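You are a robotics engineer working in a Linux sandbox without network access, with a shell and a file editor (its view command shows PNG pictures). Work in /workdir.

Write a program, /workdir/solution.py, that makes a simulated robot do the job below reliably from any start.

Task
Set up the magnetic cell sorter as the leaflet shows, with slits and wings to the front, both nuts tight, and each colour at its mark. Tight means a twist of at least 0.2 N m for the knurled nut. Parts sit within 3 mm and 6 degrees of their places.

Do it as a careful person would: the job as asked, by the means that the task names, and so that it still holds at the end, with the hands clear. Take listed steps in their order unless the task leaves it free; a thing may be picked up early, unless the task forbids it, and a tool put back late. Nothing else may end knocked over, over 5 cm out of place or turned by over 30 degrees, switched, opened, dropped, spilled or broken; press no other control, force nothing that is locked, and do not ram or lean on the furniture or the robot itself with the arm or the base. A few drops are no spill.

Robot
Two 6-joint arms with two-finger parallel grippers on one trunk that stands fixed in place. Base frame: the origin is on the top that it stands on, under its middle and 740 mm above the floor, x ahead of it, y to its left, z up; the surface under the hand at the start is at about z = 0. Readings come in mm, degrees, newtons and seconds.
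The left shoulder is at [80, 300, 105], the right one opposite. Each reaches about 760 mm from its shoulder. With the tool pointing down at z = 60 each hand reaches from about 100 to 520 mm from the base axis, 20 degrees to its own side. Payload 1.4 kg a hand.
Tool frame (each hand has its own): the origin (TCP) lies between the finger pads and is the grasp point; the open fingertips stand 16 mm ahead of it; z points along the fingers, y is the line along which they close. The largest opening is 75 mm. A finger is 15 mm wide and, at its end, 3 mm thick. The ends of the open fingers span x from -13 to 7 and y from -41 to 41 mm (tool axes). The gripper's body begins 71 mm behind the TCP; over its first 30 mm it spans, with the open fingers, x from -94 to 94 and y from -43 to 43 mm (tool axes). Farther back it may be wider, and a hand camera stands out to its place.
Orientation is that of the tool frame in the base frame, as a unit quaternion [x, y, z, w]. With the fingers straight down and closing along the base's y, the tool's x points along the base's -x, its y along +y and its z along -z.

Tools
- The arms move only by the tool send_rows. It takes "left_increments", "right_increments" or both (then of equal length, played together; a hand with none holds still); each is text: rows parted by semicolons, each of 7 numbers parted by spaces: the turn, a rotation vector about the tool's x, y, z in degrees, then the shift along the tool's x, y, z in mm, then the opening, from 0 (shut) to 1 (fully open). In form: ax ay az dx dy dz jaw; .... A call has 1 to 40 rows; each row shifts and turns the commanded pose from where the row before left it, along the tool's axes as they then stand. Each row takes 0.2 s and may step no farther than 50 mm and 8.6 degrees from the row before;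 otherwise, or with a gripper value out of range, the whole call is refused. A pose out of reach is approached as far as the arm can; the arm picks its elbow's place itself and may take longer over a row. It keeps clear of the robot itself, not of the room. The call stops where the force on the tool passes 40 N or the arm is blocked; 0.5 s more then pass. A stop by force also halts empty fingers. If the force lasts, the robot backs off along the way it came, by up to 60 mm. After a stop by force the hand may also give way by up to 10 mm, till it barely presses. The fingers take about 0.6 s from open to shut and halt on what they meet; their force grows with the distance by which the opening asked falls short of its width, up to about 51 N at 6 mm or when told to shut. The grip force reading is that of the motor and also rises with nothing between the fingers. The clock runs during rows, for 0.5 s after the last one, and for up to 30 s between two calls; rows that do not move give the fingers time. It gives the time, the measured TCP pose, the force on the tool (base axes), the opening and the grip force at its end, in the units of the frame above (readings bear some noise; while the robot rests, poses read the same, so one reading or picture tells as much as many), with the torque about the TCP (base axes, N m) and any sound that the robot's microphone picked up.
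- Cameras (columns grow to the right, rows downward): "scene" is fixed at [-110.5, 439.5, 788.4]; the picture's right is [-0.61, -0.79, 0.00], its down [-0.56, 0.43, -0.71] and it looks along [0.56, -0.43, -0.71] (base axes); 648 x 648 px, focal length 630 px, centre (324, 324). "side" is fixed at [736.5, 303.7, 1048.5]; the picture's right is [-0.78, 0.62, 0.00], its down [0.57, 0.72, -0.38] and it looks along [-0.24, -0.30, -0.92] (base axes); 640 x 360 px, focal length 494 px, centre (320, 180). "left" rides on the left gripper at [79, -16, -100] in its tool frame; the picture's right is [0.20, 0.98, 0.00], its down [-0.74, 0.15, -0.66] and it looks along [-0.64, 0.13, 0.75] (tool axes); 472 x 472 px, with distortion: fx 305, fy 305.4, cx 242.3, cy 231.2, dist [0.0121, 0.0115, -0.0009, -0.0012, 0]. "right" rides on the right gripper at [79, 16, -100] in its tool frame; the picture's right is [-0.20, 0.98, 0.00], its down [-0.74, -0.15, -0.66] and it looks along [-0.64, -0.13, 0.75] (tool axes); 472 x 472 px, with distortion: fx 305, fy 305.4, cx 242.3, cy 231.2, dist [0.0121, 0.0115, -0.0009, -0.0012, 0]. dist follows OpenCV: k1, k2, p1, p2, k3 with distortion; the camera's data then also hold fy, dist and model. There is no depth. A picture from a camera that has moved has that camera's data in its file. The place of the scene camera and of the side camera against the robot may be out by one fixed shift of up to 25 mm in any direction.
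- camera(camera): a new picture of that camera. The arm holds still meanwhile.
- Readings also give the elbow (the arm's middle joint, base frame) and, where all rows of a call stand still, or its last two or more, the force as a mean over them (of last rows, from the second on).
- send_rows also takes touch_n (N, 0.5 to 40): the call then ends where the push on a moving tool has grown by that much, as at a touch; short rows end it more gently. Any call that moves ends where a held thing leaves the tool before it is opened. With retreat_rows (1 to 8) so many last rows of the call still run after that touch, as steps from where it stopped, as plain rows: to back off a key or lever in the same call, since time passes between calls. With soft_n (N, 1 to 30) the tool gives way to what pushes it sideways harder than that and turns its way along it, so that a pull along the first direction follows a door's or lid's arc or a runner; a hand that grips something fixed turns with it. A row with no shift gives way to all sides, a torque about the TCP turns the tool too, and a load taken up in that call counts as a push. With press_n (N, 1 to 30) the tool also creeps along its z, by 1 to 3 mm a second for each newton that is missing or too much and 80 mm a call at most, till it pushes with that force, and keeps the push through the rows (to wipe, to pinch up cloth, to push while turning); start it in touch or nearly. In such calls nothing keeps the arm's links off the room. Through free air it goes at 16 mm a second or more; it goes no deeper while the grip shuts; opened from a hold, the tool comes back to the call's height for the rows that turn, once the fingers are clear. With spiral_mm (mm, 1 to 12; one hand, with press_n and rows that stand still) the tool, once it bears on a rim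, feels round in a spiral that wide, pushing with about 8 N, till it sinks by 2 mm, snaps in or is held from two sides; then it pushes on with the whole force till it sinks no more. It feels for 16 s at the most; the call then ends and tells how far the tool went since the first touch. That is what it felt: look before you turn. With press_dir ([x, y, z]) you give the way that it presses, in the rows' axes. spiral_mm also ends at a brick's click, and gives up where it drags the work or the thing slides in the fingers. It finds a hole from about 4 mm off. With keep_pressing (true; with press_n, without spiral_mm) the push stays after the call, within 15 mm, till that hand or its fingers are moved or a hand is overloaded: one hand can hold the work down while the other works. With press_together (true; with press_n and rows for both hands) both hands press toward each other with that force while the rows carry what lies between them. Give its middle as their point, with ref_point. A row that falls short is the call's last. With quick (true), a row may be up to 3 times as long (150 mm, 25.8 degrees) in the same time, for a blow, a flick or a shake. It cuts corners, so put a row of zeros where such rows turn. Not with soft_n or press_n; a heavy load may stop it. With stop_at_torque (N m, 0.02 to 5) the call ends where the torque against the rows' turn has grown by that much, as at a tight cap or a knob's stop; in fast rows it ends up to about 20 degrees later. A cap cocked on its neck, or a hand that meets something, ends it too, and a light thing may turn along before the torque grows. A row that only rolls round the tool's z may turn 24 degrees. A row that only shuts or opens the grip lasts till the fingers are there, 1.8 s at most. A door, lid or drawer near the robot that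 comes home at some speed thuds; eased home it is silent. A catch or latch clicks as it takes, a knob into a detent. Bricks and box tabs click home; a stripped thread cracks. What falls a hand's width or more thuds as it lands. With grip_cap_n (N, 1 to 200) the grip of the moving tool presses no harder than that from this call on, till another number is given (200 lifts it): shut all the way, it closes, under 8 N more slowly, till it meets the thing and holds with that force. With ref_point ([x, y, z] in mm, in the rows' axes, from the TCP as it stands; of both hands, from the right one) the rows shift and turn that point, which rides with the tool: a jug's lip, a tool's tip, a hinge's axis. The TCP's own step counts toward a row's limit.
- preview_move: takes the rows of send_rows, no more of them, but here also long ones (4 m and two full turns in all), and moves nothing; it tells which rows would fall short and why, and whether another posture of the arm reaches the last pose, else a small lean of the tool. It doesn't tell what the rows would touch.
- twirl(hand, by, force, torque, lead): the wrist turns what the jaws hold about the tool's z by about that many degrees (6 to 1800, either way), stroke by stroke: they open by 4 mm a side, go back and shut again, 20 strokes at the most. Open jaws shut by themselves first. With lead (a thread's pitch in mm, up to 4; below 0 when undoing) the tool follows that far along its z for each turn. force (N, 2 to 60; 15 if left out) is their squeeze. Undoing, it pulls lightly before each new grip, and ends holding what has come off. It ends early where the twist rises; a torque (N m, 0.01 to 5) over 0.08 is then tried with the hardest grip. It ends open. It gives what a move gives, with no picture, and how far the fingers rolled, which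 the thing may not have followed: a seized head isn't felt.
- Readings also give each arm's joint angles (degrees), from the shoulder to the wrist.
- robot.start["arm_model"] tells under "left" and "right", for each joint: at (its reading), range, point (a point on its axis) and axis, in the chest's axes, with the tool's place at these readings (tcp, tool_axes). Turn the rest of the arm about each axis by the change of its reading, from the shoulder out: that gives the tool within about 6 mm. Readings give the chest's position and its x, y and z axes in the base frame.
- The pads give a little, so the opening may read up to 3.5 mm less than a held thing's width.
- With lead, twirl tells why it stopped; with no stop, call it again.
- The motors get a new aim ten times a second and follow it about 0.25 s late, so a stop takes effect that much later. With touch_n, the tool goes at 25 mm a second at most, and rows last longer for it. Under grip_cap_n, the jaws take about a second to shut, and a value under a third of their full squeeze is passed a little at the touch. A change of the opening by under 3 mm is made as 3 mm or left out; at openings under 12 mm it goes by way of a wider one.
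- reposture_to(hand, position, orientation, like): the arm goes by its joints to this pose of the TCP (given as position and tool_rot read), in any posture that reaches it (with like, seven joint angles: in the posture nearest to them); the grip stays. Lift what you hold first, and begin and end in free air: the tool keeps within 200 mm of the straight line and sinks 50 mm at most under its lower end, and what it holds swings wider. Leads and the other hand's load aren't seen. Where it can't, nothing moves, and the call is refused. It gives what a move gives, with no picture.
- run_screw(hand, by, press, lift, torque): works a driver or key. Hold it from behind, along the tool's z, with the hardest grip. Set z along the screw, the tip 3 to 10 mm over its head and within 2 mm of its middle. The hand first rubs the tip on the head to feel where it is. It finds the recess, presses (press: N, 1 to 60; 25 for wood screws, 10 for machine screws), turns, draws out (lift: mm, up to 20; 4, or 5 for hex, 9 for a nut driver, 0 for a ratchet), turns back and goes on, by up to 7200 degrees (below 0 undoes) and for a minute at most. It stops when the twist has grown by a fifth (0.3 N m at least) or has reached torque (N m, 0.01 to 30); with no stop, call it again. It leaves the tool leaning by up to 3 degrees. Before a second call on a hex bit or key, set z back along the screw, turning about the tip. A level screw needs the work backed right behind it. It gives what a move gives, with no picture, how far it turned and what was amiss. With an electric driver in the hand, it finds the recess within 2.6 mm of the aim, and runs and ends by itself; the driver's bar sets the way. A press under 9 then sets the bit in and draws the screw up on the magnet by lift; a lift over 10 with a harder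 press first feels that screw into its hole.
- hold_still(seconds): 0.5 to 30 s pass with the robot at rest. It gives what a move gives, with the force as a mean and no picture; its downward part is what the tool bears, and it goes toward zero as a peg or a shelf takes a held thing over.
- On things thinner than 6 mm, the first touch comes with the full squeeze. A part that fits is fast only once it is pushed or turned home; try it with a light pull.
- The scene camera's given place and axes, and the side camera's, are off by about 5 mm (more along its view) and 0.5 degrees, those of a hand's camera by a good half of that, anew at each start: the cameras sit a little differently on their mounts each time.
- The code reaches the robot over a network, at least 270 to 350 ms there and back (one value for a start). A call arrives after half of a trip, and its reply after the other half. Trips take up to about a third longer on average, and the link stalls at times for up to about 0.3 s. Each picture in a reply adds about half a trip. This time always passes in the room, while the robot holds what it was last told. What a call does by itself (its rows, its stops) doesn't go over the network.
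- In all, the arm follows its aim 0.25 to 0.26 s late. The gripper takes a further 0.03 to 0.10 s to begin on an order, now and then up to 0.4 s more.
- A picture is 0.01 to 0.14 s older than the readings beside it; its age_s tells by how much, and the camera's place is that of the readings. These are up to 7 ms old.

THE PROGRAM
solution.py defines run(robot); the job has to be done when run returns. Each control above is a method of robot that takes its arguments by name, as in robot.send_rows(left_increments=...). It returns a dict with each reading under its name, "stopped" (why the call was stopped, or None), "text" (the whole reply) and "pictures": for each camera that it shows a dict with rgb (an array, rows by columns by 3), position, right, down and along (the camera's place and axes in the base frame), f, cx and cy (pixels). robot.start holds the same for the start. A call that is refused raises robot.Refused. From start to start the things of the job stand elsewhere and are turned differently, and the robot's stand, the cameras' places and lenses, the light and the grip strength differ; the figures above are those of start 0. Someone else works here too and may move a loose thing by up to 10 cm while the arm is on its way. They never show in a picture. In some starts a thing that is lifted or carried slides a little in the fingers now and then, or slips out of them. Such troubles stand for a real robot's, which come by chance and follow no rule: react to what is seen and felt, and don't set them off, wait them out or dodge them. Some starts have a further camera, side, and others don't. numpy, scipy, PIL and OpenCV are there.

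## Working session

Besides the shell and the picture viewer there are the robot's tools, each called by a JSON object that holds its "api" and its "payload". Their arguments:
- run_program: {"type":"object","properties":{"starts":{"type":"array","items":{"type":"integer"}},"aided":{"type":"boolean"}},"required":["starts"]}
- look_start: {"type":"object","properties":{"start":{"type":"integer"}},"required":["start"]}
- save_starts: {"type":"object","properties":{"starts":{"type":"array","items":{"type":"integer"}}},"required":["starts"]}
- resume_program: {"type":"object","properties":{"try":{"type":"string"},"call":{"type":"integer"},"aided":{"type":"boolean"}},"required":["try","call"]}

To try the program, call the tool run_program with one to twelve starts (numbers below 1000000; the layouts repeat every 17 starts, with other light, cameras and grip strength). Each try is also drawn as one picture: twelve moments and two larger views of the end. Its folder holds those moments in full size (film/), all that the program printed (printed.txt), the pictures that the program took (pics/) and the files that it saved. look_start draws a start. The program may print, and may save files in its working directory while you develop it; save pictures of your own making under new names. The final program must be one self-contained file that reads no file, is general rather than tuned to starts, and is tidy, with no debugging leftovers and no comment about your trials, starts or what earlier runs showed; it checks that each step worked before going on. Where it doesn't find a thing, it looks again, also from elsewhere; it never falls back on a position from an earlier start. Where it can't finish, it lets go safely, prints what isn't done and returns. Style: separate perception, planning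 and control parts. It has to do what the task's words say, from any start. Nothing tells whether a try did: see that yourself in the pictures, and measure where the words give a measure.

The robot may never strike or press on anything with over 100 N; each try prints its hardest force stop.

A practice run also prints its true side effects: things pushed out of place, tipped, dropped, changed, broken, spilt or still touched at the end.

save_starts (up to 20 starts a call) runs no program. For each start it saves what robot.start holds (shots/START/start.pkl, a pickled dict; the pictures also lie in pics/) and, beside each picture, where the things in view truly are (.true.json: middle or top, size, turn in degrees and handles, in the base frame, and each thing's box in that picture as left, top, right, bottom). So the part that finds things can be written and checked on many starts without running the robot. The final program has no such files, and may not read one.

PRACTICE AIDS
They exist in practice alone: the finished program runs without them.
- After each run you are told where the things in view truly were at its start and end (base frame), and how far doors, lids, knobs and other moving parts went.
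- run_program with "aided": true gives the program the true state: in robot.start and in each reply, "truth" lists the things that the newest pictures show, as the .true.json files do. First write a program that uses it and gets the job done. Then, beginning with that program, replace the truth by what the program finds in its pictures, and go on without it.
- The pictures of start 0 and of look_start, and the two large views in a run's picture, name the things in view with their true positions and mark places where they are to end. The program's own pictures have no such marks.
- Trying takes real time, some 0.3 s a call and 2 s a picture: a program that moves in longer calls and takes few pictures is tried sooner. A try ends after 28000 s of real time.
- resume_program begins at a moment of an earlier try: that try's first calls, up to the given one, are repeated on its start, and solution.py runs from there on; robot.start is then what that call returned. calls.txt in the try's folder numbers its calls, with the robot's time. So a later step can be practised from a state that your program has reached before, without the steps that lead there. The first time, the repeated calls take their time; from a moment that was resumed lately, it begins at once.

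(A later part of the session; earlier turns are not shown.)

```bash
cd /workdir && cat src/g_room.py src/h_grips.py
```

```text
# ------------------------------------------------------- planning: free room

@lru_cache(maxsize=None)
def hand_points(hand, width):
    """Points on the fingers, the rail and the camera's cube (tool frame), each with a radius that fills the gaps."""
    solids, fingers, rail = gripper_shape(width).solids, Shape(), Shape()
    for k in (0, 2):
        fingers.hull(solids[k][0])
    for k in (1, 3, 4):
        rail.hull(solids[k][0])
    side = 1.0 if hand == "right" else -1.0
    axes = unit([(-0.2 * side, 0.98, 0), (-0.74, -0.15 * side, -0.66), (-0.64, -0.13 * side, 0.75)])
    cube = np.mgrid[-1:2, -1:2, -1:2].reshape(3, -1).T @ (11.5 * axes) + (86, 17.5 * side, -108)
    rod = np.linspace((-10, 2 * side, -133), (76, 16 * side, -110), 7)[:, None] + [(0, -6, 5), (0, 6, 5)]
    fine, coarse = fingers.skin(7.0), np.vstack([rail.skin(14.0), cube, rod.reshape(-1, 3)])
    return np.vstack([fine, coarse]), np.repeat([0.0, 5.0], [len(fine), len(coarse)])


class Room:
    """A map of how high things stand on the table, which tells how near a posture of an arm comes to them."""

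    CELL, CORNER, CELLS = 2.0, np.array([-200.0, -800.0]), (620, 720)
    LEVELS = np.array([2.0, 4.0, 8.0, 14.0, 22.0, 34.0, 46.0, 58.0, 70.0])
    FAR, APART = 22.0, np.repeat([6.0, 20.0], [2, 20])

    def __init__(self, world, without=(), reserved=()):
        self.world = world
        self.height = np.full(self.CELLS, -100.0, np.float32)
        standing = [(t.shape, t.pose()) for t in world.known() if t not in without and not t.held]
        for shape, T in [(trunk_shape(), np.eye(4)), *standing, *reserved]:
            self.paint(shape, T)
        self.fence = ConvexHull(world.ground[:, :2]).equations
        maps, grown = [self.height], 0.0
        for level in self.LEVELS:
            n = int(round((level - grown) / self.CELL))
            y, x = np.ogrid[-n:n + 1, -n:n + 1]
            maps.append(cv2.dilate(maps[-1], (x * x + y * y <= n * n + 0.6 * n).astype(np.uint8)))
            grown = level
        self.maps = np.stack(maps, -1)

    def cell(self, P):
        at = ((P[..., :2] - self.CORNER) / self.CELL + 0.5).astype(int)
        return at[..., 0].clip(0, self.CELLS[0] - 1), at[..., 1].clip(0, self.CELLS[1] - 1)

    def paint(self, shape, T):
        for corners, planes in shape.solids:
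            P, normals = apply(T, corners), planes[:, :3] @ T[:3, :3].T
            (i0, j0), (i1, j1) = self.cell(P.min(0)), self.cell(P.max(0))
            xy = np.stack(np.mgrid[i0:i1 + 1, j0:j1 + 1], -1) * self.CELL + self.CORNER
            rest = 0.5 - (xy @ normals[:, :2].T + planes[:, 3] - normals @ T[:3, 3])
            up = normals[:, 2] >= 0
            z = rest / np.where(up, normals[:, 2] + 1e-6, normals[:, 2] - 1e-6)
            top, bottom = z[..., up].min(-1), np.where(up, P[:, 2].min(), z).max(-1)
            part = self.height[i0:i1 + 1, j0:j1 + 1]
            np.maximum(part, np.where(top >= bottom, top, -100.0), out=part)

    def gaps(self, P, radii=0.0, levels=slice(0, 7)):
        """The least gap between each list of spheres and the things."""
        above = P[..., 2:] - self.maps[self.cell(P)][..., levels]
        return (np.minimum(above, np.append(0.0, self.LEVELS)[levels]).max(-1) - radii).min(-1)

    def lets_pass(self, shape, track):
        """Whether a shape that slides along a track comes no nearer to the things than it starts, or than 4 mm."""
        gaps = self.gaps(carry(track, shape.skin(10.0) * (1, 1, 0)))
        return bool((gaps >= min(gaps[0], 4.0)).all())

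    def clearance(self, hand, q, width, cargo=None, floor=0.0, alone=False):
        """The least gap, FAR at most, between the arm in each posture and anything else.

        `cargo` are points of a held thing in the tool frame; `floor` is added to gaps to the bare table;
        with `alone` the other arm is taken to make way.
        """
        arm, other = self.world.arms[hand], self.world.arms[other_than(hand)]
        radii = arm.kin.RADII
        balls, T = arm.kin.spheres(q)
        balls, (points, girth) = apply(arm.foot, balls), hand_points(hand, int(width))
        if cargo is not None:
            points, girth = np.vstack([points, cargo]), np.append(girth, np.full(len(cargo), 2.0))
        points = carry(arm.foot @ T, points)
        limb = balls[..., arm.kin.LIMB, :]
        gap = np.minimum(self.gaps(points, girth), self.gaps(limb, radii[arm.kin.LIMB], slice(5, None)))
        gap = np.minimum(gap, np.minimum(points[..., 2].min(-1) + floor, (limb[..., 2] - radii[arm.kin.LIMB]).min(-1)))
        beyond = (balls[..., :2] @ self.fence[:, :2].T + self.fence[:, 2]).max(-1) + radii
        gap = np.minimum(gap, self.FAR - beyond.max(-1))
        theirs = apply(other.foot, other.kin.spheres(other.true_joints())[0])[:2 if alone else None]
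        wide = (radii + self.APART)[:len(theirs)]
        gap = np.minimum(gap, self.between(balls, radii, theirs, wide))
        own, front = balls[..., arm.kin.STATIC, :], arm.kin.WRIST_ON
        gap = np.minimum(gap, self.between(balls[..., front, :], radii[front], own, radii[arm.kin.STATIC]))
        if cargo is not None:
            some = points[..., -len(cargo)::len(cargo) // 25 + 1, :]
            gap = np.minimum(gap, self.between(some, np.zeros(1), theirs, wide))
            gap = np.minimum(gap, self.between(some, np.zeros(1), own, radii[arm.kin.STATIC]))
        return np.minimum(gap, self.FAR)

    @staticmethod
    def between(A, a, B, b):
        apart = np.linalg.norm(A[..., :, None, :] - B[..., None, :, :], axis=-1)
        return (apart - a[:, None] - b).min((-1, -2))


class Router:
    """Finds a way for an arm through free room, as corners of a path in joint angles."""

    LEVER = np.array([7.0, 7.0, 6.0, 4.0, 3.5, 2.5])

    def __init__(self, room, hand, width, cargo=None):
        self.room, self.hand, self.width, self.cargo = room, hand, width, cargo
        self.arm, self.rng = room.world.arms[hand], np.random.default_rng(0)

    def gap(self, q):
        return self.room.clearance(self.hand, q, self.width, self.cargo)

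    @classmethod
    def length(cls, a, b):
        return np.linalg.norm((np.asarray(b) - a) * cls.LEVER, axis=-1)

    def free(self, a, b):
        """Whether a straight piece keeps the wanted gap, less near the two ends of the whole way."""
        for step in (45.0, 9.0):
            q = np.linspace(a, b, int(self.length(a, b) / step) + 2)
            least = np.min([gap - 3.0 + 0.12 * self.length(end, q) for end, gap in self.ends], 0)
            if (self.gap(q) < np.minimum(least, self.wanted)).any():
                return False
        return True

    def raised(self, q):
        """Postures with the hand higher or drawn back from where it is at q."""
        return [q + step for step in ((0, -8, 0, 0, 0, 0), (0, -16, 4, 0, 0, 0), (0, -16, 22, 0, 0, 0), (0, -30, 25, 0, 0, 0),
                                      (0, -10, 10, -15, 0, 0), (0, -28, 0, 0, 0, 0), (0, -50, 50, 10, 0, 0),
                                      (0, 5, -25, 10, 0, 0), (0, 0, -15, 0, 0, 0))]

    def find(self, start, goal):
        """The corners after the start, or None."""
        self.ends = [(q, self.gap(q)) for q in (start, goal)]
        for self.wanted in (18.0, 11.0, 5.0):
            way = self.search(start, goal)
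            if way is not None:
                return way
        return None

    def search(self, start, goal):
        if self.free(start, goal):
            return [goal]
        nodes = [start, goal] + self.raised(start) + self.raised(goal) + self.raised((start + goal) / 2)
        blocked = {(0, 1)}
        for _ in range(3):
            nodes = np.array(nodes)
            usable = (self.arm.kin.room(nodes) > 3) & (self.gap(nodes) > 3)
            cost = self.length(nodes[:, None], nodes[None]) + 60.0
            cost[2:][~usable[2:]] = cost[:, 2:][:, ~usable[2:]] = np.inf
            checked = set()
            for _ in range(150):
                for i, j in blocked:
                    cost[i, j] = cost[j, i] = np.inf
                before = dijkstra(np.where(np.isfinite(cost), cost, 0), indices=1, return_predecessors=True)[1]
                if before[0] < 0:
                    break
                way = [0]
                while way[-1] != 1:
                    way.append(before[way[-1]])
                for edge in zip(way, way[1:]):
                    if edge not in checked and not self.free(*nodes[list(edge)]):
                        blocked.add(edge)
                        break
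                    checked.add(edge)
                else:
                    return list(nodes[way[1:]])
            share = self.rng.uniform(-0.1, 1.1, (25, 1))
            more = start + share * (goal - start) + self.rng.normal((0, -15, 0, 0, 0, 0), (18, 18, 22, 22, 20, 30), (25, 6))
            nodes = list(nodes) + list(more)
        return None


# ------------------------------------------------------------ planning: grips

class Handling(NamedTuple):
    """How a kind of part is held and fitted."""
    width: float        # between the fingers
    force: float        # squeeze, N
    mass: float         # kg
    heights: tuple      # of the grip points on its upright axis
    depth: float        # how far it goes down once it has met its seat's mouth
    across: float       # how well it must be aimed, in mm and degrees
    turn: float


HANDLING = {
    "rack": Handling(38.0, 200.0, 0.05, (24.0, 31.0), FRAME_TOP - BASE_TOP, 0.8, 0.7),
    "bar": Handling(36.0, 200.0, 0.28, (16.0,), POST_TOP - POST_SHOULDER, 0.6, 0.45),
    "nut": Handling(26.0, 200.0, 0.05, (10.0,), POST_TOP - NUT_START, 0.6, 1.0),
    "tube": Handling(12.0, 20.0, 0.0, (58.0,), RACK_TOP - TUBE_SEAT, 0.6, 1.0),
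    "column": Handling(16.0, 20.0, 0.0, (68.0,), COLUMN_NECK, 0.8, 1.2),
    "strainer": Handling(22.0, 14.0, 0.0, (19.0,), STRAINER_NECK, 0.7, 1.2),
}
SPARE = 15.0        # how much wider than a part the fingers open to take it
FINGER_END = np.array([(5.8, 0, 15.3), (-7.5, 0, 15.3)])
TILTS = np.array([-42, -36, -28, -20, -10, 0, 8, 15, 20, 25, 30, 35, 40, 44, 47.0])


def seat_on_stand(kind, index=0):
    """Where a part belongs, in the stand's frame."""
    x, top = slot_x(index), POST_SHOULDER + BAR_TOP
    return pose(p={"rack": (0, SEAT_Y, BASE_TOP), "tube": (x, SEAT_Y, BASE_TOP + TUBE_SEAT),
                   "bar": (0, POST_Y - BAR_HOLE_Y, POST_SHOULDER), "nut": ((2 * index - 1) * POST_X, POST_Y, NUT_START),
                   "column": (x, SEAT_Y, top - COLUMN_NECK),
                   "strainer": (x, SEAT_Y, top - COLUMN_NECK + COLUMN_TOP - STRAINER_NECK)}[kind])


def rise_for(kind):
    """How high over its seat a part is brought before it goes straight down."""
    return HANDLING[kind].depth + 12.0


def lift_for(thing):
    """How far a part must go straight up to be free."""
    holder = thing.parent
    if holder is None:
        return 30.0
    mouth = apply(holder.pose(), holder.shape.corners)[:, 2].max()
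    return float(np.clip(mouth - thing.pose()[2, 3] + 10.0, 30.0, HANDLING[thing.kind].depth + 25.0))


def symmetries(kind):
    """Turns of a part about its upright axis that leave it as it is."""
    return pose(axis_rot(2, np.arange(0, 360, {"rack": 180, "bar": 360, "column": 360}.get(kind, 15))))


def backed(T, distance):
    """Tool poses drawn back from a grip, upward and along the fingers."""
    return shifted(T, distance * unit(UP - T[..., :3, 2]))


class Grips(NamedTuple):
    """Ways to hold a part: tool poses in its frame, each with a cost."""
    poses: np.ndarray
    cost: np.ndarray

    def cheapest(self, extra, count):
        cost = self.cost + extra
        keep = np.argsort(cost)[:min(count, np.isfinite(cost).sum())]
        return Grips(self.poses[keep], cost[keep]), keep


def grips_for(thing, T, along=(0, -20, 20, -40, 40, -53, 53, -66, 66), tilts=TILTS):
    """The grips with level jaws for a part that rests at a pose; long parts are held at these distances `along`."""
    handling = HANDLING[thing.kind]
    axis = T[:3, 2] if thing.small else T[:3, 0]
    points = [(x, 0, h) for x in ((0,) if thing.small else along) for h in handling.heights]
    if abs(axis[2]) > 0.7:
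        headings = yaw_of(T) + (np.arange(0, 360, 15) if thing.kind == "column" else np.zeros(1))
    else:
        headings = np.degrees(np.arctan2(axis[1], axis[0])) + np.array([0.0, 180.0])
    point, heading, tilt = (a.ravel() for a in np.meshgrid(np.arange(len(points)), headings, tilts))
    local, R = np.array(points, float)[point], tool_rot(heading, tilt)
    tools = pose(R, apply(T, local) - 5.0 * R[:, :, 2])
    lowest = carry(tools, FINGER_END)[..., 2].min(1)
    tools = shifted(tools, -R[:, :, 2] * (np.maximum(T[2, 3] * (axis[2] > 0.7) + 2.5 - lowest, 0) / -R[:, 2, 2])[:, None])
    cost = ((tilt - 15.0) / 40.0) ** 2 + (local[:, 0] / 25.0) ** 2 * (2 * handling.mass + 0.05)
    return Grips(inv(T) @ tools, cost + 0.05 * np.abs(local[:, 2] - handling.heights[0]))


def rate(arm, kind, T, grips, rise, room=None, taking=False, turning=True, grace=0.0):
    """For each grip, the least cost over a part's symmetries at poses T, and which symmetry gives it."""
    handling = HANDLING[kind]
    turned = symmetries(kind)[:None if turning else 1] @ grips.poses[:, None]
    upward = np.einsum("...i,gsij->...gsj", T[..., 2, :3], turned[..., :3, 1:3])
    level = np.nonzero((np.abs(upward[..., 0]) < 0.2) & (upward[..., 1] < 0.0))
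    tools = T[level[:-2]] @ turned[level[-2:]]
    between = [] if room is None else [backed(tools, Planner.HOVER) if taking else shifted(tools, (0, 0, rise / 2))]
    q, slack = arm.kin.inverse(inv(arm.foot) @ np.stack([tools, *between, shifted(tools, (0, 0, rise))]))
    slack = slack.min(0) - 20.0 * np.abs(tools[:, 2, 1]) - 14.0 * handling.mass + grace
    fit = slack > 3.5
    cost = np.where(fit, 4.0 / np.maximum(slack - 2.0, 1e-3) + ((q[0, :, 4] - 90) / 60) ** 2 + (q[0, :, 5] / 130) ** 2, np.inf)
    if room is not None and fit.any():
        opening = handling.width + (SPARE if taking else 9.0)
        gap = room.clearance(arm.hand, q[:, fit], opening, floor=6.0, alone=True).min(0) + grace
        cost[fit] += np.where(gap > 1.9, 8.0 / np.maximum(gap, 1.0), np.inf)
    costs = np.full(upward.shape[:-1], np.inf)
    costs[level] = cost
    return costs.min(-1), costs.argmin(-1)


class Move(NamedTuple):
    """One pick and put: the hand, the tool's pose in the part's frame, and where the part goes."""
    cost: float
    hand: str
    grip: np.ndarray
    goal: np.ndarray
    final: bool


class Planner:
    """Chooses hand and grip to take a part to its seat, by way of the table if one grip does not do.

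    `reserved` are (shape, pose) pairs where nothing may be laid down; `later` is the room when the seat is due.
    """

    HOVER, LIFT, DETOUR = 55.0, 30.0, 1.0

    def __init__(self, world, thing, without=(), reserved=(), later=None):
        self.world, self.thing, self.kind = world, thing, thing.kind
        self.now, self.table = Room(world, without), Room(world, [thing, *without], reserved)
        self.later, self.turns = later or self.table, symmetries(thing.kind)

    def takes(self, T, lift, room):
        """For each hand the grips that can take the part from T, and the symmetries that go with them."""
        grips, found = grips_for(self.thing, T), {}
        for hand, arm in self.world.arms.items():
            cost, turn = rate(arm, self.kind, T, grips, lift, room, True)
            some, keep = grips.cheapest(cost, len(cost))
            if len(keep):
                found[hand] = some, self.turns[turn[keep]]
        return found

    @cached_property
    def first_takes(self):
        return self.takes(self.thing.pose(), lift_for(self.thing), self.now)

    def direct(self, takes, goal, final):
        moves = []
        for hand, (grips, turns) in takes.items():
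            rise, room = (rise_for(self.kind), self.later) if final else (self.LIFT, self.table)
            put, turn = rate(self.world.arms[hand], self.kind, goal, grips, rise, room)
            cost = grips.cost + (2.0 if final else 1.0) * put
            k = cost.argmin()
            moves.append(Move(cost[k], hand, turns[k] @ grips.poses[k], goal @ self.turns[turn[k]] @ inv(turns[k]), final))
        return min((m for m in moves if np.isfinite(m.cost)), key=lambda m: m.cost, default=None)

    def postures(self):
        """How the part can rest on the table, each with the turns that make a difference."""
        found, T = [], self.thing.pose()
        if self.kind not in ("tube", "column"):
            found.append((np.eye(4), np.arange(0, {"bar": 360, "rack": 180}.get(self.kind, 1), 20)))
        if self.thing.small and T[2, 2] < 0.7:
            lying = T if T[2, 2] > -0.7 else pose(axis_rot(1, 90.0), self.thing.shape.drums[0][4] * UP)
            found.append((shifted(lying, -apply(lying, self.thing.shape.ball()[0]) * (1, 1, 0)), np.arange(0, 360, 30)))
        return found

    def free_places(self, posture, yaws):
        """Poses of the part on the bare table, well clear of everything else, each with a cost for crowding."""
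        spots = np.mgrid[80:620:30, -620:620:30, 0:1].reshape(3, -1).T
        reach = np.min([np.abs(planar(spots) - arm.root()) for arm in self.world.arms.values()], 0)
        spots = spots[(self.world.inland(spots) > 0) & (reach < 600.0)]
        places = (pose(axis_rot(2, yaws)[:, None], spots) @ posture).reshape(-1, 4, 4)
        points = carry(places, self.thing.shape.skin(20.0)) * (1, 1, 0)
        free = np.flatnonzero((self.world.inland(points).min(1) > 0) & (self.table.gaps(points) > 13.0))
        free = np.random.default_rng(0).permutation(free)[:450]
        return places[free], 40.0 / self.table.gaps(points[free], levels=slice(None))

    def detour(self, goal):
        """The first move of the cheapest way to the seat over places on the table; its cost is for the whole way.

        The room round a place is only checked once a way leads over it.
        """
        postures = self.postures()
        if not postures:
            return None
        places, crowded = (np.concatenate(some) for some in zip(*(self.free_places(*p) for p in postures)))
        grips = Grips(*(np.concatenate(some) for some in zip(*(grips_for(self.thing, T) for T, _ in postures))))

        def costs(T, rise, room=None, taking=False):
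            return np.concatenate([rate(arm, self.kind, T, grips, rise, room, taking)[0] + grips.cost / 2
                                   for arm in self.world.arms.values()], -1)

        end = 2.0 * costs(goal, rise_for(self.kind), self.later)
        if not len(places) or not np.isfinite(end).any():
            return None
        first = np.min([(rate(self.world.arms[hand], self.kind, places, Grips(some.poses[:60], None), self.LIFT)[0]
                         + some.cost[:60]).min(-1) for hand, (some, _) in self.first_takes.items()], 0)
        take = np.concatenate([costs(some, self.LIFT) for some in np.array_split(places, len(places) // 100 + 1)]) + 1.5
        put, checked, moves = take.copy(), set(), {}
        for _ in range(45):
            to_go, onward = end, np.full(len(end), -1)
            for _ in range(3):
                value = (take + to_go).min(1) + crowded + self.DETOUR
                via = put + value[:, None]
                onward = np.where(via.min(0) < to_go, via.argmin(0), onward)
                to_go = np.minimum(to_go, via.min(0))
            way = [(first + 1.5 * ~np.isin(np.arange(len(places)), list(moves)) + value).argmin()]
            if not np.isfinite(first[way[0]] + value[way[0]]):
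                return None
            while len(way) < 4 and onward[(take[way[-1]] + to_go).argmin()] >= 0:
                way.append(onward[(take[way[-1]] + to_go).argmin()])
            if way[0] not in moves:
                moves[way[0]] = self.direct(self.first_takes, places[way[0]], False)
                first[way[0]] = moves[way[0]].cost if moves[way[0]] else np.inf
            elif checked.issuperset(way):
                return moves[way[0]]._replace(cost=first[way[0]] + value[way[0]])
            for k in set(way) - checked if moves[way[0]] else ():
                take[k], put[k] = costs(places[k], self.LIFT, self.later, True), costs(places[k], self.LIFT, self.table)
                checked.add(k)
        return None

    def best(self, goal):
        """The next move toward the seat, or None."""
        move = self.direct(self.first_takes, goal, True)
        if self.first_takes and (move is None or move.cost > 13.0):
            first = self.detour(goal)
            if first is not None and (move is None or first.cost < move.cost):
                return first
        return move
```

```bash
cd /workdir && cat src/m_drive.py src/n_move.py
```

```text
# ------------------------------------------------------------------ control

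class Trouble(Exception):
    """A step did not go as planned."""


class Missed(Trouble):
    """A thing is not where it was believed to be."""

    def __init__(self, thing):
        super().__init__(f"the {thing.name} is not where it was expected")
        self.thing = thing


class Driver:
    """Moves the arms to true poses, against their friction, and keeps the world model in step."""

    BAND = np.array([0.25, 0.65, 0.55, 0.52, 0.48, 0.4])
    JERK = np.array([0.12, 0.17, 0.24, 0.18, 0.18, 0.18])
    STIFFNESS = np.radians([80.0, 80.0, 80.0, 5.0, 5.0, 5.0])
    SUBSETS = (np.arange(1, 64)[:, None] >> np.arange(6) & 1).astype(bool)
    FAST, SLOW, CREEP = 42.0, 12.0, 4.0

    def __init__(self, robot, world):
        self.robot, self.world, self.reply = robot, world, robot.start
        self.aim = {hand: read_pose(robot.start, hand) for hand in HANDS}
        self.lost = {hand: False for hand in HANDS}
        self.opening = {hand: robot.start[hand + "_gripper_width"] for hand in HANDS}
        self.sag = {hand: np.zeros(6) for hand in HANDS}
        self.force = {hand: (np.zeros(3), np.zeros(3)) for hand in HANDS}

    def lead(self, hand, q):
        """How far the aim must lead the joints for the hand to exert its force at its point of the tool."""
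        force, point = self.force[hand]
        at, along, T = self.world.arms[hand].kin.axes(q)
        return self.sag[hand] + np.cross(along, apply(T, point) - at) @ force / 1000.0 / self.STIFFNESS

    def lag(self, hand):
        """How far the joints stand from where the aim should have brought them."""
        arm = self.world.arms[hand]
        return arm.kin.inverse(self.aim[hand])[0] - arm.q - self.lead(hand, arm.q)

    def joints(self, hand, T):
        """The true joint angles for a true pose of the tool."""
        arm = self.world.arms[hand]
        return arm.kin.inverse(inv(arm.foot) @ T)[0]

    def note(self, reply, hand=None, path=()):
        self.reply = reply
        for name, arm in self.world.arms.items():
            q = arm.kin.inverse(read_pose(reply, name))[0]
            arm.moved(q, arm.side_after((list(path[:-2]) if name == hand else []) + [q]))
            arm.width = reply[name + "_gripper_width"]

    def picture(self, camera):
        return self.world.view(camera, self.robot.camera(camera=camera)["pictures"][camera])

    def send(self, hand, aims, path=(), **options):
        """Send commanded poses as rows; gives None, or why the call ended early."""
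        rows, before = [], self.aim[hand]
        for aim in aims:
            step = untwist(inv(before) @ aim)
            parts = int(max(np.linalg.norm(step[:3]) / 49.0, np.linalg.norm(step[3:]) / 8.5)) + 1
            for k in range(parts):
                to = blend(before, aim, 1.0 / (parts - k))
                step, before = untwist(inv(before) @ to), to
                rows.append(" ".join("%.3f" % v for v in (*step[3:], *step[:3], min(self.opening[hand] / 75.0, 1.0))))
        for first in range(0, len(rows), 40):
            reply = self.robot.send_rows(**{hand + "_increments": ";".join(rows[first:first + 40])}, **options)
            why = reply["stopped"] or ("out of reach" if "out of reach" in reply["text"] else None)
            if why:
                self.note(reply)
                self.aim[hand], self.lost[hand] = read_pose(reply, hand), True
                return why
        self.note(reply, hand, path)
        self.aim[hand] = before
        return None

    def resync(self, hand):
        """Make the commanded pose known again, with the hand in free air."""
        T = read_pose(self.reply, hand)
        self.note(self.robot.reposture_to(hand=hand, position=T[:3, 3].tolist(),
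                                          orientation=Rot.from_matrix(T[:3, :3]).as_quat().tolist()))
        self.aim[hand], self.lost[hand] = T, False

    def follow(self, hand, corners, pace=FAST, **options):
        """Go through true joint angles, easing in and out; `pace` is the longest row in mm."""
        arm = self.world.arms[hand]
        corners = np.vstack([arm.true_joints(), corners])
        fine = np.vstack([np.linspace(a, b, 12, endpoint=False) for a, b in zip(corners, corners[1:])] + [corners[-1]])
        T = arm.kin.forward(fine)
        turns = np.degrees(np.linalg.norm(np.diff(T[:, :3, :3], axis=0), axis=(1, 2))) / np.sqrt(2)
        run = np.append(0, np.cumsum(np.maximum(np.linalg.norm(np.diff(T[:, :3, 3], axis=0), axis=1), 5.5 * turns) + 1e-6))
        count = int(run[-1] / pace + 2.4)
        speed = np.minimum(1.0, 0.3 + 0.35 * np.minimum(np.arange(count), np.arange(count)[::-1]))
        marks = run[-1] * np.cumsum(speed) / speed.sum()
        path = [arm.reading_for(q) for q in np.stack([np.interp(marks, run, column) for column in fine.T], 1)]
        aims, side, before = [], np.zeros(6), arm.q
        for q in path:
            side, before = np.clip(side + (q - before) / 0.2, -1, 1), q
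            aims.append(q + self.BAND * side + self.lead(hand, q))
        aims.insert(0, arm.q + 0.7 * self.BAND * np.clip((path[0] - arm.q) / 0.2, -1, 1) + self.lead(hand, arm.q))
        why = self.send(hand, arm.kin.forward(np.array(aims)), path, **options)
        self.short = path[-1] - arm.q
        return why

    def line(self, hand, poses, pace=SLOW, **options):
        """Go along straight lines through true poses of the tool."""
        poses = [self.world.arms[hand].pose()] + list(poses)
        steps = [blend(A, B, s) for A, B in zip(poses, poses[1:])
                 for s in np.linspace(0, 1, 2 + int(np.abs(untwist(inv(A) @ B) * (1, 1, 1, 4, 4, 4)).max() / 10))[1:]]
        return self.follow(hand, self.joints(hand, np.array(steps)), pace, **options)

    def learn_sag(self, hand):
        """After a move through free air, what is left of the way shows a steady pull on the joints."""
        self.sag[hand] += 0.3 * np.clip(self.short, -1.0, 1.0) + self.short - np.clip(self.short, -0.8, 0.8)

    def miss(self, hand, T, point=(0.0, 0.0, 0.0)):
        """The shift of a point of the tool and the turn, in base axes, that remain to reach a pose."""
        now = self.world.arms[hand].pose()
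        return np.concatenate([apply(T, point) - apply(now, point), rotvec(T[:3, :3] @ now[:3, :3].T)])

    def settle(self, hand, T, point=(0.0, 0.0, 0.0), across=1.0, height=1.5, turn=1.2, tries=6):
        """Nudge as few joints as will do until a point of the tool is within these bounds of its place."""
        arm, scale = self.world.arms[hand], 1.0 / np.array([across, across, height, turn, turn, turn])
        urge = np.zeros(6)
        for attempt in range(tries + 1):
            miss = self.miss(hand, T, point) * scale
            if max(np.hypot(*miss[:2]), abs(miss[2]), np.linalg.norm(miss[3:])) < 1:
                return True
            if attempt == tries:
                return False
            at, along, now = arm.kin.axes(arm.true_joints())
            J = np.vstack([np.radians(np.cross(along, apply(now, point) - at)).T, along.T]) * scale[:, None]
            best = (np.inf, None)
            for chosen in self.SUBSETS:
                step = np.zeros(6)
                step[chosen] = np.linalg.solve(J[:, chosen].T @ J[:, chosen] + 0.05 * np.eye(chosen.sum()), J[:, chosen].T @ miss)
                cost = ((miss - J @ step) ** 2).sum() + ((J * self.JERK)[:, chosen] ** 2).sum()
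                best = min(best, (cost, step), key=lambda r: r[0])
            way, before = np.sign(best[1]), arm.q
            step = best[1] - arm.terms[3] * (way - arm.side) * np.abs(way)
            urge = np.where(urge * way > 0, urge, 0.0)
            if self.send(hand, [arm.kin.forward(before + step + way * self.BAND + urge + self.lead(hand, before))]):
                return False
            urge += np.where(np.abs(arm.q - before) < 0.07, 0.14 * way, -urge)
            self.sag[hand] += 0.2 * np.clip(before + step - arm.q, -2, 2) * (np.abs(arm.q - before) >= 0.07)

    def relax(self, hand):
        """Take the aim back to where the hand is, so that it presses on nothing."""
        arm = self.world.arms[hand]
        return self.send(hand, [arm.kin.forward(arm.q + self.lead(hand, arm.q))])

    def jaws(self, hand, opening, force=None):
        """Open or shut the fingers; gives their opening afterwards."""
        self.opening[hand] = opening
        options = {} if force is None else {"grip_cap_n": force}
        self.send(hand, [self.aim[hand]], **options)
        return self.world.arms[hand].width


class Mover:
    """Takes the arms through free room, keeps them out of each other's way, and notices what goes amiss."""

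    def __init__(self, drive):
        self.drive, self.world, self.busy = drive, drive.world, None

    def cargo(self, hand):
        thing = self.world.held_by(hand)
        return None if thing is None else apply(thing.local, thing.shape.skin(12.0))

    def emptied(self, hand):
        """Whether the fingers have lost what they held."""
        thing = self.world.held_by(hand)
        return thing is not None and self.world.arms[hand].width < 0.5 * HANDLING[thing.kind].width

    def check(self, hand, stop=None):
        if stop:
            raise Trouble(stop)
        if self.emptied(hand):
            raise Trouble("the part has left the fingers")

    def line(self, hand, poses, pace=Driver.SLOW):
        self.check(hand, self.drive.line(hand, poses, pace))

    def travel(self, hand, q):
        """Go to true joint angles if there is a way."""
        drive, arm = self.drive, self.world.arms[hand]
        self.busy = hand
        if drive.lost[hand]:
            drive.resync(hand)
        router = Router(Room(self.world), hand, max(arm.width, drive.opening[hand]), self.cargo(hand))
        way = router.find(arm.true_joints(), q)
        if way is not None:
            self.check(hand, drive.follow(hand, way))
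            drive.learn_sag(hand)
        return way is not None

    def wait(self, hand, theirs, distance=60.0):
        """Have an arm wait at least this far from some postures of the other one, if it can."""
        arm = self.world.arms[hand]
        here = arm.true_joints()
        if np.abs(RESTS - here).max(1).min() < 4.0 and apart(self.world, other_than(hand), theirs, here) > distance:
            return True
        for q in waiting_postures(self.world, Room(self.world), hand, theirs, self.cargo(hand)):
            if np.abs(q - here).max() < 4.0 or self.travel(hand, q):
                return True
        return False

    def rest(self, hand):
        return self.wait(hand, self.world.arms[other_than(hand)].true_joints()[None], 0.0)

    def go(self, hand, q, then=()):
        """Go to true joint angles, with the other arm clear of these and of the tool poses that follow."""
        arm = self.world.arms[hand]
        if arm.kin.room(q) < -1.0:
            raise Trouble("the place is out of reach")
        postures = np.array([*np.linspace(arm.true_joints(), q, 5), *(self.drive.joints(hand, T) for T in then)])
        if not self.wait(other_than(hand), postures):
            self.rest(hand)
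            self.wait(other_than(hand), postures)
        if not self.travel(hand, q) and not (self.wait(other_than(hand), postures, 150.0) and self.travel(hand, q)):
            raise Trouble("there is no free way")

    def approach(self, hand, poses):
        """Go to the first of the tool poses that a piece of work needs."""
        self.go(hand, self.drive.joints(hand, poses[0]), poses[1:])

    def withdraw(self, hand, without=()):
        """Back the hand off in the direction with the most room."""
        arm, T = self.world.arms[hand], self.world.arms[hand].pose()
        ends = [backed(T, 55.0), shifted(T, 50.0 * UP), T @ pose(p=(0, 0, -55.0)), backed(T, 35.0), shifted(T, 30.0 * UP),
                T @ pose(p=(0, 0, -30.0))]
        q = self.drive.joints(hand, np.array([[blend(T, end, s) for s in (0.3, 0.6, 1.0)] for end in ends]))
        gap = Room(self.world, without).clearance(hand, q, arm.width, self.cargo(hand))
        merit = np.minimum(gap, 3.0 * arm.kin.room(q)).sum(1) - (0, 1, 2, 8, 8, 9)
        return self.drive.line(hand, [ends[merit.argmax()]])


class Scout:
    """Takes pictures, from where they are needed, and finds things again that are not where they were."""

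    def __init__(self, mover):
        self.mover, self.drive, self.world = mover, mover.drive, mover.world
        self.finder = Finder(self.world)
        self.fixed = [name for name in self.world.cameras if name not in HANDS]
        self.sweeps = {hand: SWEEP[SWEEP[:, 0] > arm.q[0] - 35.0] for hand, arm in self.world.arms.items()}

    def survey(self):
        """Raise both arms and sweep their cameras over the table."""
        world, drive = self.world, self.drive
        views, homes = [world.view(name, data) for name, data in drive.reply["pictures"].items()], {}
        for hand, arm in world.arms.items():
            homes[hand] = RESTS[np.abs(RESTS - (arm.q[0], -15, 80, 85, 90, 0)).sum(1).argmin()]
            self.mover.check(hand, drive.follow(hand, [arm.true_joints() - (0, 25, 0, 0, 0, 0), homes[hand]]))
            drive.resync(hand)
        views += [drive.picture(name) for name in self.fixed]
        for hand in HANDS:
            for q in self.sweeps[hand]:
                self.mover.check(hand, drive.follow(hand, [q]))
                drive.learn_sag(hand)
                views.append(drive.picture(hand))
            self.mover.check(hand, drive.follow(hand, [homes[hand]]))
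        with world.meanwhile():
            self.finder.build(views)
        return views

    def look(self, camera):
        """Take a picture and check all things against it."""
        view = self.drive.picture(camera)
        self.world.recall(view)
        self.world.sight_fingers(view)
        view.verdict = self.world.observe(view, self.world.things)
        for thing, seen in view.verdict.items():
            if seen is not None:
                thing.misses = 0 if seen else thing.misses + 1
        return view

    def round_about(self, point, distance, count, beside=15.0, used=()):
        """Views of a point from the cameras of the empty hands, each from a new direction."""
        used = list(used)
        for _ in range(count):
            room = Room(self.world)
            options = [(vantage(self.world, room, hand, point, distance, used, beside), hand)
                       for hand in HANDS if self.world.held_by(hand) is None]
            options = [(*option, hand) for option, hand in options if option]
            if options:
                _, q, direction, hand = min(options, key=lambda option: option[0])
                used.append(direction)
                yield from self.look_from(hand, q)

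    def look_from(self, hand, q):
        self.drive.opening[hand] = 75.0
        idle = other_than(hand)
        if self.world.held_by(idle) is None:
            self.mover.wait(idle, np.linspace(self.world.arms[hand].true_joints(), q, 5))
        if Room(self.world).clearance(hand, q, 75.0) > 10.0 and self.mover.travel(hand, q):
            yield self.look(hand)

    def tour(self, point):
        """Batches of views: round a point first, then of the whole table."""
        if point is not None:
            yield [self.look(name) for name in self.fixed] + list(self.round_about(point, 230.0, 2))
            yield list(self.round_about(point, 170.0, 3))
        for hand in HANDS:
            if self.world.held_by(hand) is None:
                views = [view for q in self.sweeps[hand] for view in self.look_from(hand, q)]
                self.mover.rest(hand)
                yield views + [self.look(name) for name in self.fixed]
        spots = np.mgrid[120:760:160, -640:560:160, 20:21].reshape(3, -1).T.astype(float)
        spots = spots[self.world.inland(spots) > -60.0]
        for first in range(0, len(spots), 4):
            yield [view for spot in spots[first:first + 4] for view in self.round_about(spot, 260.0, 1)]

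    def confirm(self, thing, view=None):
        """Whether a thing is where it is believed to be; where the views do not tell, it is taken to be."""
        votes = [] if view is None else [view.verdict.get(thing)]
        views = self.round_about(thing.middle(), 150.0 if thing.small else 220.0, 4, thing.shape.ball()[1])
        while votes.count(True) <= votes.count(False) < 3:
            view = next(views, None)
            if view is None:
                break
            votes.append(view.verdict.get(thing))
        return votes.count(True) >= votes.count(False)

    def locate(self, thing, near=None, guesses=()):
        """Find a thing: where it is believed to be, at guessed (support, pose) pairs, round there, and else anywhere."""
        views, finder = [], self.finder
        for batch in self.tour(thing.middle() if thing.known else near):
            views += batch
            with self.world.meanwhile():
                for support in thing.lineage()[:-1]:
                    if finder.votes(support, views) < 0:
                        finder.seek(support, views)
                if finder.recognise(thing, views, guesses) or finder.seek(thing, views):
                    thing.misses = 0
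                    return True
        return False
```

```bash
cd /workdir && cat src/o_handle.py
```

```text
# ------------------------------------------------------- control: handling parts

class Handler:
    """Picks parts up, lays them down, lowers them into their seats, and slides things along the table."""

    IN_HAND, SLID = (0.9, 0.3, 0.9, 0.4, 1.5, 0.4), (3.0, 0.2, 3.0, 0.3, 5.0, 0.3)
    SEATED = (0.4, 0.4, 0.3, 0.3, 0.3, 0.5)
    OFFSETS = (0.0, 0.0, 1.5, -1.5, 1.3j, -1.3j, 3.0, -3.0)
    NO_FORCE = (np.zeros(3), np.zeros(3))

    def __init__(self, scout):
        self.scout, self.mover, self.drive, self.world = scout, scout.mover, scout.drive, scout.world
        self.touched = None

    def expect(self, hand, thing):
        """Look at a thing that the hand is about to touch."""
        self.touched = thing
        if self.scout.look(hand).verdict.get(thing) is False:
            raise Missed(thing)

    def shut(self, hand, width, force):
        """Shut the fingers on something of this width."""
        for _ in range(3):
            found = self.drive.jaws(hand, 0.0, force)
            if found < width + 1.0:
                break
        if not -4.5 < found - width < 3.0:
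            raise Trouble(f"the fingers met {found:.0f} mm in place of {width:.0f} mm")

    def grasp(self, hand, thing, grip, width, force, then=(), start=backed, spare=SPARE):
        """Look at a thing from close by, and grip it; `then` are the tool poses that will follow."""
        self.drive.opening[hand] = width + spare
        tool = thing.pose() @ grip
        self.mover.approach(hand, [start(tool, Planner.HOVER), tool, *then])
        self.expect(hand, thing)
        tool = thing.pose() @ grip
        self.mover.line(hand, [start(tool, 15.0), tool])
        self.drive.settle(hand, tool, tries=3)
        if np.linalg.norm(self.drive.miss(hand, tool)[:3]) > 5.0:
            raise Trouble("the hand has met something on its way to the grip")
        self.shut(hand, width, force)

    def pick(self, hand, thing, grip):
        """Grip a part and lift it free; the fingers have set it straight between them."""
        arm, handling, lift = self.world.arms[hand], HANDLING[thing.kind], lift_for(thing)
        self.grasp(hand, thing, grip, handling.width, handling.force, [shifted(thing.pose() @ grip, lift * UP)])
        thing.origin = thing.parent, thing.local
        thing.hand_to(arm)
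        L, point = thing.local, apply(inv(thing.local), (0.0, 0.0, 5.0))
        point *= (0, 0, 1) if thing.small else (1, 0, 1)
        axis = L[:3, 2] if thing.small else L[:3, 1]
        R = from_rotvec(np.degrees(np.cross(axis, unit(axis * ((1, 0, 1) if thing.small else (0, 1, 0)))))) @ L[:3, :3]
        thing.put(arm, pose(R, apply(L, point) * (1, 0, 1) - R @ point), self.IN_HAND)
        thing.seated, arm.load = False, handling.mass
        self.drive.force[hand] = 9.81 * handling.mass * UP, apply(thing.local, thing.shape.ball()[0])
        self.drive.relax(hand)
        self.mover.line(hand, [shifted(arm.pose(), lift * UP)])

    def inspect(self, hand, thing, support=None):
        """Measure how a part lies in the fingers, where it may have slid, and where its support is."""
        view = self.scout.look(hand)
        if not view.verdict.get(thing):
            thing.loosen(self.SLID)
            self.world.observe(view, [thing])
        for link in support.lineage()[:1] if support else ():
            if view.verdict.get(link) is False:
                raise Missed(link)
        return view

    def second_opinion(self, hand, thing, view):
        """Have the other hand's camera look from the side at the held part and what lies under it."""
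        thing.loosen(self.SLID)
        self.world.observe(view, [thing])
        foot = thing.pose()[:3, 3]
        for _ in self.scout.round_about(foot, 200.0, 1, thing.shape.ball()[1], [unit(foot - view.T[:3, 3])]):
            self.mover.rest(other_than(hand))

    def unload(self, hand):
        self.drive.force[hand], self.world.arms[hand].load = self.NO_FORCE, 0.0
        self.drive.relax(hand)

    def release(self, hand, thing, support, local, sigma):
        """Let go of a part that rests at a pose on a support, back off and look at it."""
        self.unload(hand)
        thing.put(support, local, sigma)
        self.drive.jaws(hand, HANDLING[thing.kind].width + 10.0)
        self.mover.check(hand, self.mover.withdraw(hand, [thing]))
        return self.scout.look(hand)

    def lay(self, hand, thing, place):
        """Set the held part down on the table."""
        def tool(z):
            return shifted(place, z * UP) @ inv(thing.local)

        self.mover.approach(hand, [tool(Planner.LIFT), tool(0.0)])
        self.inspect(hand, thing)
        self.mover.line(hand, [tool(5.0)])
        self.drive.settle(hand, tool(5.0), thing.local[:3, 3], across=3.0, tries=3)
        self.mover.line(hand, [tool(-2.0)], Driver.CREEP)
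        rest = shifted(place, (thing.pose() - place)[:3, 3] * (1, 1, 0))
        view = self.release(hand, thing, None, rest, resting(2.5, 2.0) if place[2, 2] > 0.7 else (3, 3, 0.5, 2, 2, 5))
        if not self.scout.confirm(thing, view):
            raise Missed(thing)

    def lower(self, hand, thing, place, depth):
        """Aim the held part just over the mouth of its place and lower it; False where it bears on something."""
        handling, above = HANDLING[thing.kind], depth + 3.5
        tools = {z: shifted(place, z * UP) @ inv(thing.local) for z in (above, *np.arange(above - 9.0, 2.0, -10.0), -1.0)}
        for z, tool in tools.items():
            self.mover.line(hand, [tool], Driver.SLOW if z == above else 3.0 if z > above - 12.0 else 6.0)
            if z == above:
                self.drive.settle(hand, tool, thing.local[:3, 3], handling.across, 1.2, handling.turn, 8)
                continue
            corners = thing.shape.corners
            if (apply(thing.pose(), corners) - apply(tool @ thing.local, corners))[:, 2].max() > (3.5 if z > 0 else 4.8):
                return False
        return True

    def aims(self, hand, thing, support, seat, rise):
        """Poses at which to try the held part, each after a fresh look from above the seat."""
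        arm = self.world.arms[hand]
        for attempt, offset in enumerate(self.OFFSETS):
            hover = shifted(support.pose() @ seat, rise * UP) @ inv(thing.local)
            if attempt == 0:
                self.mover.approach(hand, [hover, shifted(hover, -rise * UP)])
            else:
                self.mover.line(hand, [shifted(arm.pose(), (hover - arm.pose())[2, 3] * UP), hover])
                thing.loosen(0.5 * np.array(self.IN_HAND))
            self.drive.settle(hand, hover, across=3.0, height=3.0, tries=2)
            view = self.inspect(hand, thing, support)
            if attempt == 1:
                self.second_opinion(hand, thing, view)
            ahead = planar(np.cross(UP, hover[:3, 1]))
            yield shifted(support.pose() @ seat, spatial(offset * ahead))

    def insert(self, hand, thing, support, seat, turn, depth):
        """Put the held part, turned by one of its symmetries, into a seat; gives a view of it there, or None."""
        for place in self.aims(hand, thing, support, seat @ turn, depth + 12.0):
            if self.lower(hand, thing, place, depth):
                return self.release(hand, thing, support, seat, self.SEATED)
        self.mover.line(hand, [shifted(self.world.arms[hand].pose(), (depth + 12.0) * UP)])
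        return None

    def put_back(self, hand, thing):
        """Return the held part to where it was taken from."""
        support, local = thing.origin
        if support is None:
            return self.lay(hand, thing, local)
        depth = apply(inv(local), support.shape.corners)[:, 2].max()
        if self.insert(hand, thing, support, local, np.eye(4), depth) is None:
            raise Trouble(f"the {thing.name} does not go back")

    def drag(self, hand, tools):
        """Take the hand, and what it has hold of, along the table, making up for how far it trails."""
        self.mover.line(hand, tools[1:], 10.0)
        for _ in range(3):
            rest = self.drive.miss(hand, tools[-1])[:3] * (1, 1, 0)
            if np.linalg.norm(rest) > 6.0:
                aim = self.drive.aim[hand]
                self.mover.check(hand, self.drive.send(hand, [shifted(aim, s * rest) for s in (0.25, 0.5, 0.75, 1.0)]))

    def tow(self, tow):
        """Pull the stand along by a post."""
        hand, stand, arm = tow.hand, self.world.stand, self.world.arms[tow.hand]
        grips = inv(tow.track[0]) @ tow.tools
        self.grasp(hand, stand, grips[0], 14.0, 200.0, tow.tools, lambda T, distance: T @ pose(p=(0, 0, -distance)), 26.0)
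        track = stand.pose() @ inv(tow.track[0]) @ tow.track
        try:
            self.drag(hand, stand.pose() @ grips)
        finally:
            self.unload(hand)
            posts = carry(track, spatial(np.array([tow.post])))[:, 0]
            k = np.linalg.norm((posts - arm.pose()[:3, 3])[:, :2], axis=1).argmin()
            stand.put(None, shifted(track[k], (arm.pose()[:3, 3] - posts[k]) * (1, 1, 0)), resting(12.0, 7.0))
        self.drive.jaws(hand, 45.0)
        self.mover.line(hand, [arm.pose() @ pose(p=(0, 0, -Planner.HOVER))])

    def rake(self, thing, pull):
        """Draw a far part nearer along the table."""
        hand, arm = pull.hand, self.world.arms[pull.hand]
        if pull.gripped:
            grips, handling = inv(pull.track[0]) @ pull.tools, HANDLING[thing.kind]
            self.grasp(hand, thing, grips[0], handling.width, handling.force, pull.tools)
            self.drag(hand, thing.pose() @ grips)
            self.unload(hand)
            self.drive.jaws(hand, handling.width + 14.0)
        else:
            self.drive.opening[hand] = 0.0
            self.mover.approach(hand, [shifted(pull.tools[0], Raker.HOVER * UP), *pull.tools])
            self.expect(hand, thing)
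            self.mover.line(hand, [shifted(pull.tools[0], 4.0 * UP)])
            self.drive.settle(hand, shifted(pull.tools[0], 4.0 * UP), across=2.0, height=2.5, turn=3.0, tries=3)
            self.drive.force[hand] = -(2.0 + 10.0 * HANDLING[thing.kind].mass) * UP, np.array([0.0, 0.0, 15.0])
            self.mover.line(hand, pull.tools[:1], Driver.CREEP)
            self.mover.line(hand, pull.tools[1:], 10.0)
            self.unload(hand)
        thing.put(None, pull.track[-1], resting(12.0, 7.0))
        self.mover.line(hand, [shifted(arm.pose(), 45.0 * UP)])


class Tightener:
    """Starts the nuts on their posts, runs them down stroke by stroke and tightens them."""

    PITCH, HOME, TORQUE, LEAST_TORQUE = 1.25, POST_SHOULDER + BAR_TOP, 0.55, 0.36

    def __init__(self, handler):
        self.handler, self.scout, self.mover = handler, handler.scout, handler.mover
        self.drive, self.world = handler.drive, handler.world

    def swing(self, hand, place, grip, first, last, pace=Driver.FAST):
        headings = np.linspace(first, last, 2 + int(abs(last - first) / 11.0))[1:]
        self.mover.line(hand, turned_about(place, grip, headings), pace)

    def start(self, hand, nut, seat):
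        """Set the held nut on its post and turn it, under a light push, till it has sunk onto the thread.

        Gives a view of it there, or None.
        """
        world, drive, arm = self.world, self.drive, self.world.arms[hand]
        top = apply(world.stand.pose(), seat[:3, 3])
        first, last = longest_stroke(arm, top, inv(nut.local), Room(world, [world.bar]))
        if first - last < 15.0:
            return None
        turned = inv(world.stand.pose()) @ turned_about(top, inv(nut.local), first) @ nut.local
        for place in self.handler.aims(hand, nut, world.stand, turned, rise_for("nut")):
            grip, point, top = inv(nut.local), nut.local[:3, 3], place[:3, 3]
            over = turned_about(top + (POST_TOP + 3.0 - NUT_START) * UP, grip, first)
            self.mover.line(hand, [over])
            drive.settle(hand, over, point, 0.5, 1.2, 1.0, 8)
            self.mover.line(hand, [turned_about(top - UP, grip, first)], 3.0)
            carrying, drive.force[hand] = drive.force[hand], (-2.0 * UP, point)
            for ends in ((first, last), (last, first), (first, last)):
                self.swing(hand, top - UP, grip, *ends, 30.0)
                if ends[1] == last and nut.pose()[2, 3] < top[2] + 2.1:
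                    return self.handler.release(hand, nut, world.stand, seat, (0.2, 0.2, 1.0, 0.5, 0.5, 0.1))
            drive.force[hand] = carrying
        self.mover.line(hand, [shifted(arm.pose(), rise_for("nut") * UP)])
        return None

    def torque(self, hand):
        return self.drive.reply[hand + "_torque"][2]

    def wrench(self, hand, place, grip, first, last):
        """Turn in small steps till the twist is high enough; gives whether it has become so."""
        torques = [0.0]
        for heading in np.arange(first - 7.0, last, -7.0):
            self.mover.line(hand, [turned_about(place, grip, heading)], 20.0)
            torques.append(self.torque(hand))
            if np.mean(torques[-2:]) > self.TORQUE or (len(torques) > 6 and min(torques[-6:]) > self.LEAST_TORQUE):
                return True
        return False

    def tighten(self, nut, seat):
        """Run a started nut down and tighten it."""
        world, drive, width = self.world, self.drive, HANDLING["nut"].width
        hand, grip, first, last = best_stroke(world, nut)
        point, heights, tight = inv(grip)[:3, 3], [], False
        per_turn = int(np.ceil(360.0 / max(first - last, 10.0)))
        drive.opening[hand] = width + 12.0
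        stroke = turned_about(nut.pose()[:3, 3], grip, np.linspace(first, last, 5))
        self.mover.approach(hand, [shifted(stroke[0], 25.0 * UP), *stroke])
        self.handler.expect(hand, nut)
        while not tight and len(heights) < 10 * per_turn:
            place = apply(world.stand.pose(), (*seat[:2, 3], max(nut.local[2, 3], self.HOME)))
            if heights:
                self.swing(hand, place, grip, last, first)
            else:
                self.mover.line(hand, [turned_about(place, grip, first)])
            drive.settle(hand, turned_about(place, grip, first), point, 1.0, 1.2, 2.0, 4)
            heights.append(nut.local[2, 3])
            snug = heights[-1] < self.HOME + 0.5 or (len(heights) > per_turn and heights[-1 - per_turn] - heights[-1] < 0.35)
            self.handler.shut(hand, width, 200.0 if snug else 20.0)
            drive.force[hand] = -(1.5 if heights[-1] > NUT_START - 1.5 else 0.0) * UP, point
            if snug:
                tight = self.wrench(hand, place, grip, first, last)
            else:
                self.swing(hand, place - 0.4 * UP, grip, first, last)
            self.handler.unload(hand)
            drive.jaws(hand, width + 12.0)
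            nut.loosen((0, 0, 0.6, 0, 0, 0))
            self.scout.look(hand)
        self.mover.check(hand, self.mover.withdraw(hand, [nut]))
        if not tight or nut.local[2, 3] > self.HOME + 2.5:
            raise Trouble("the nut does not run down")
```

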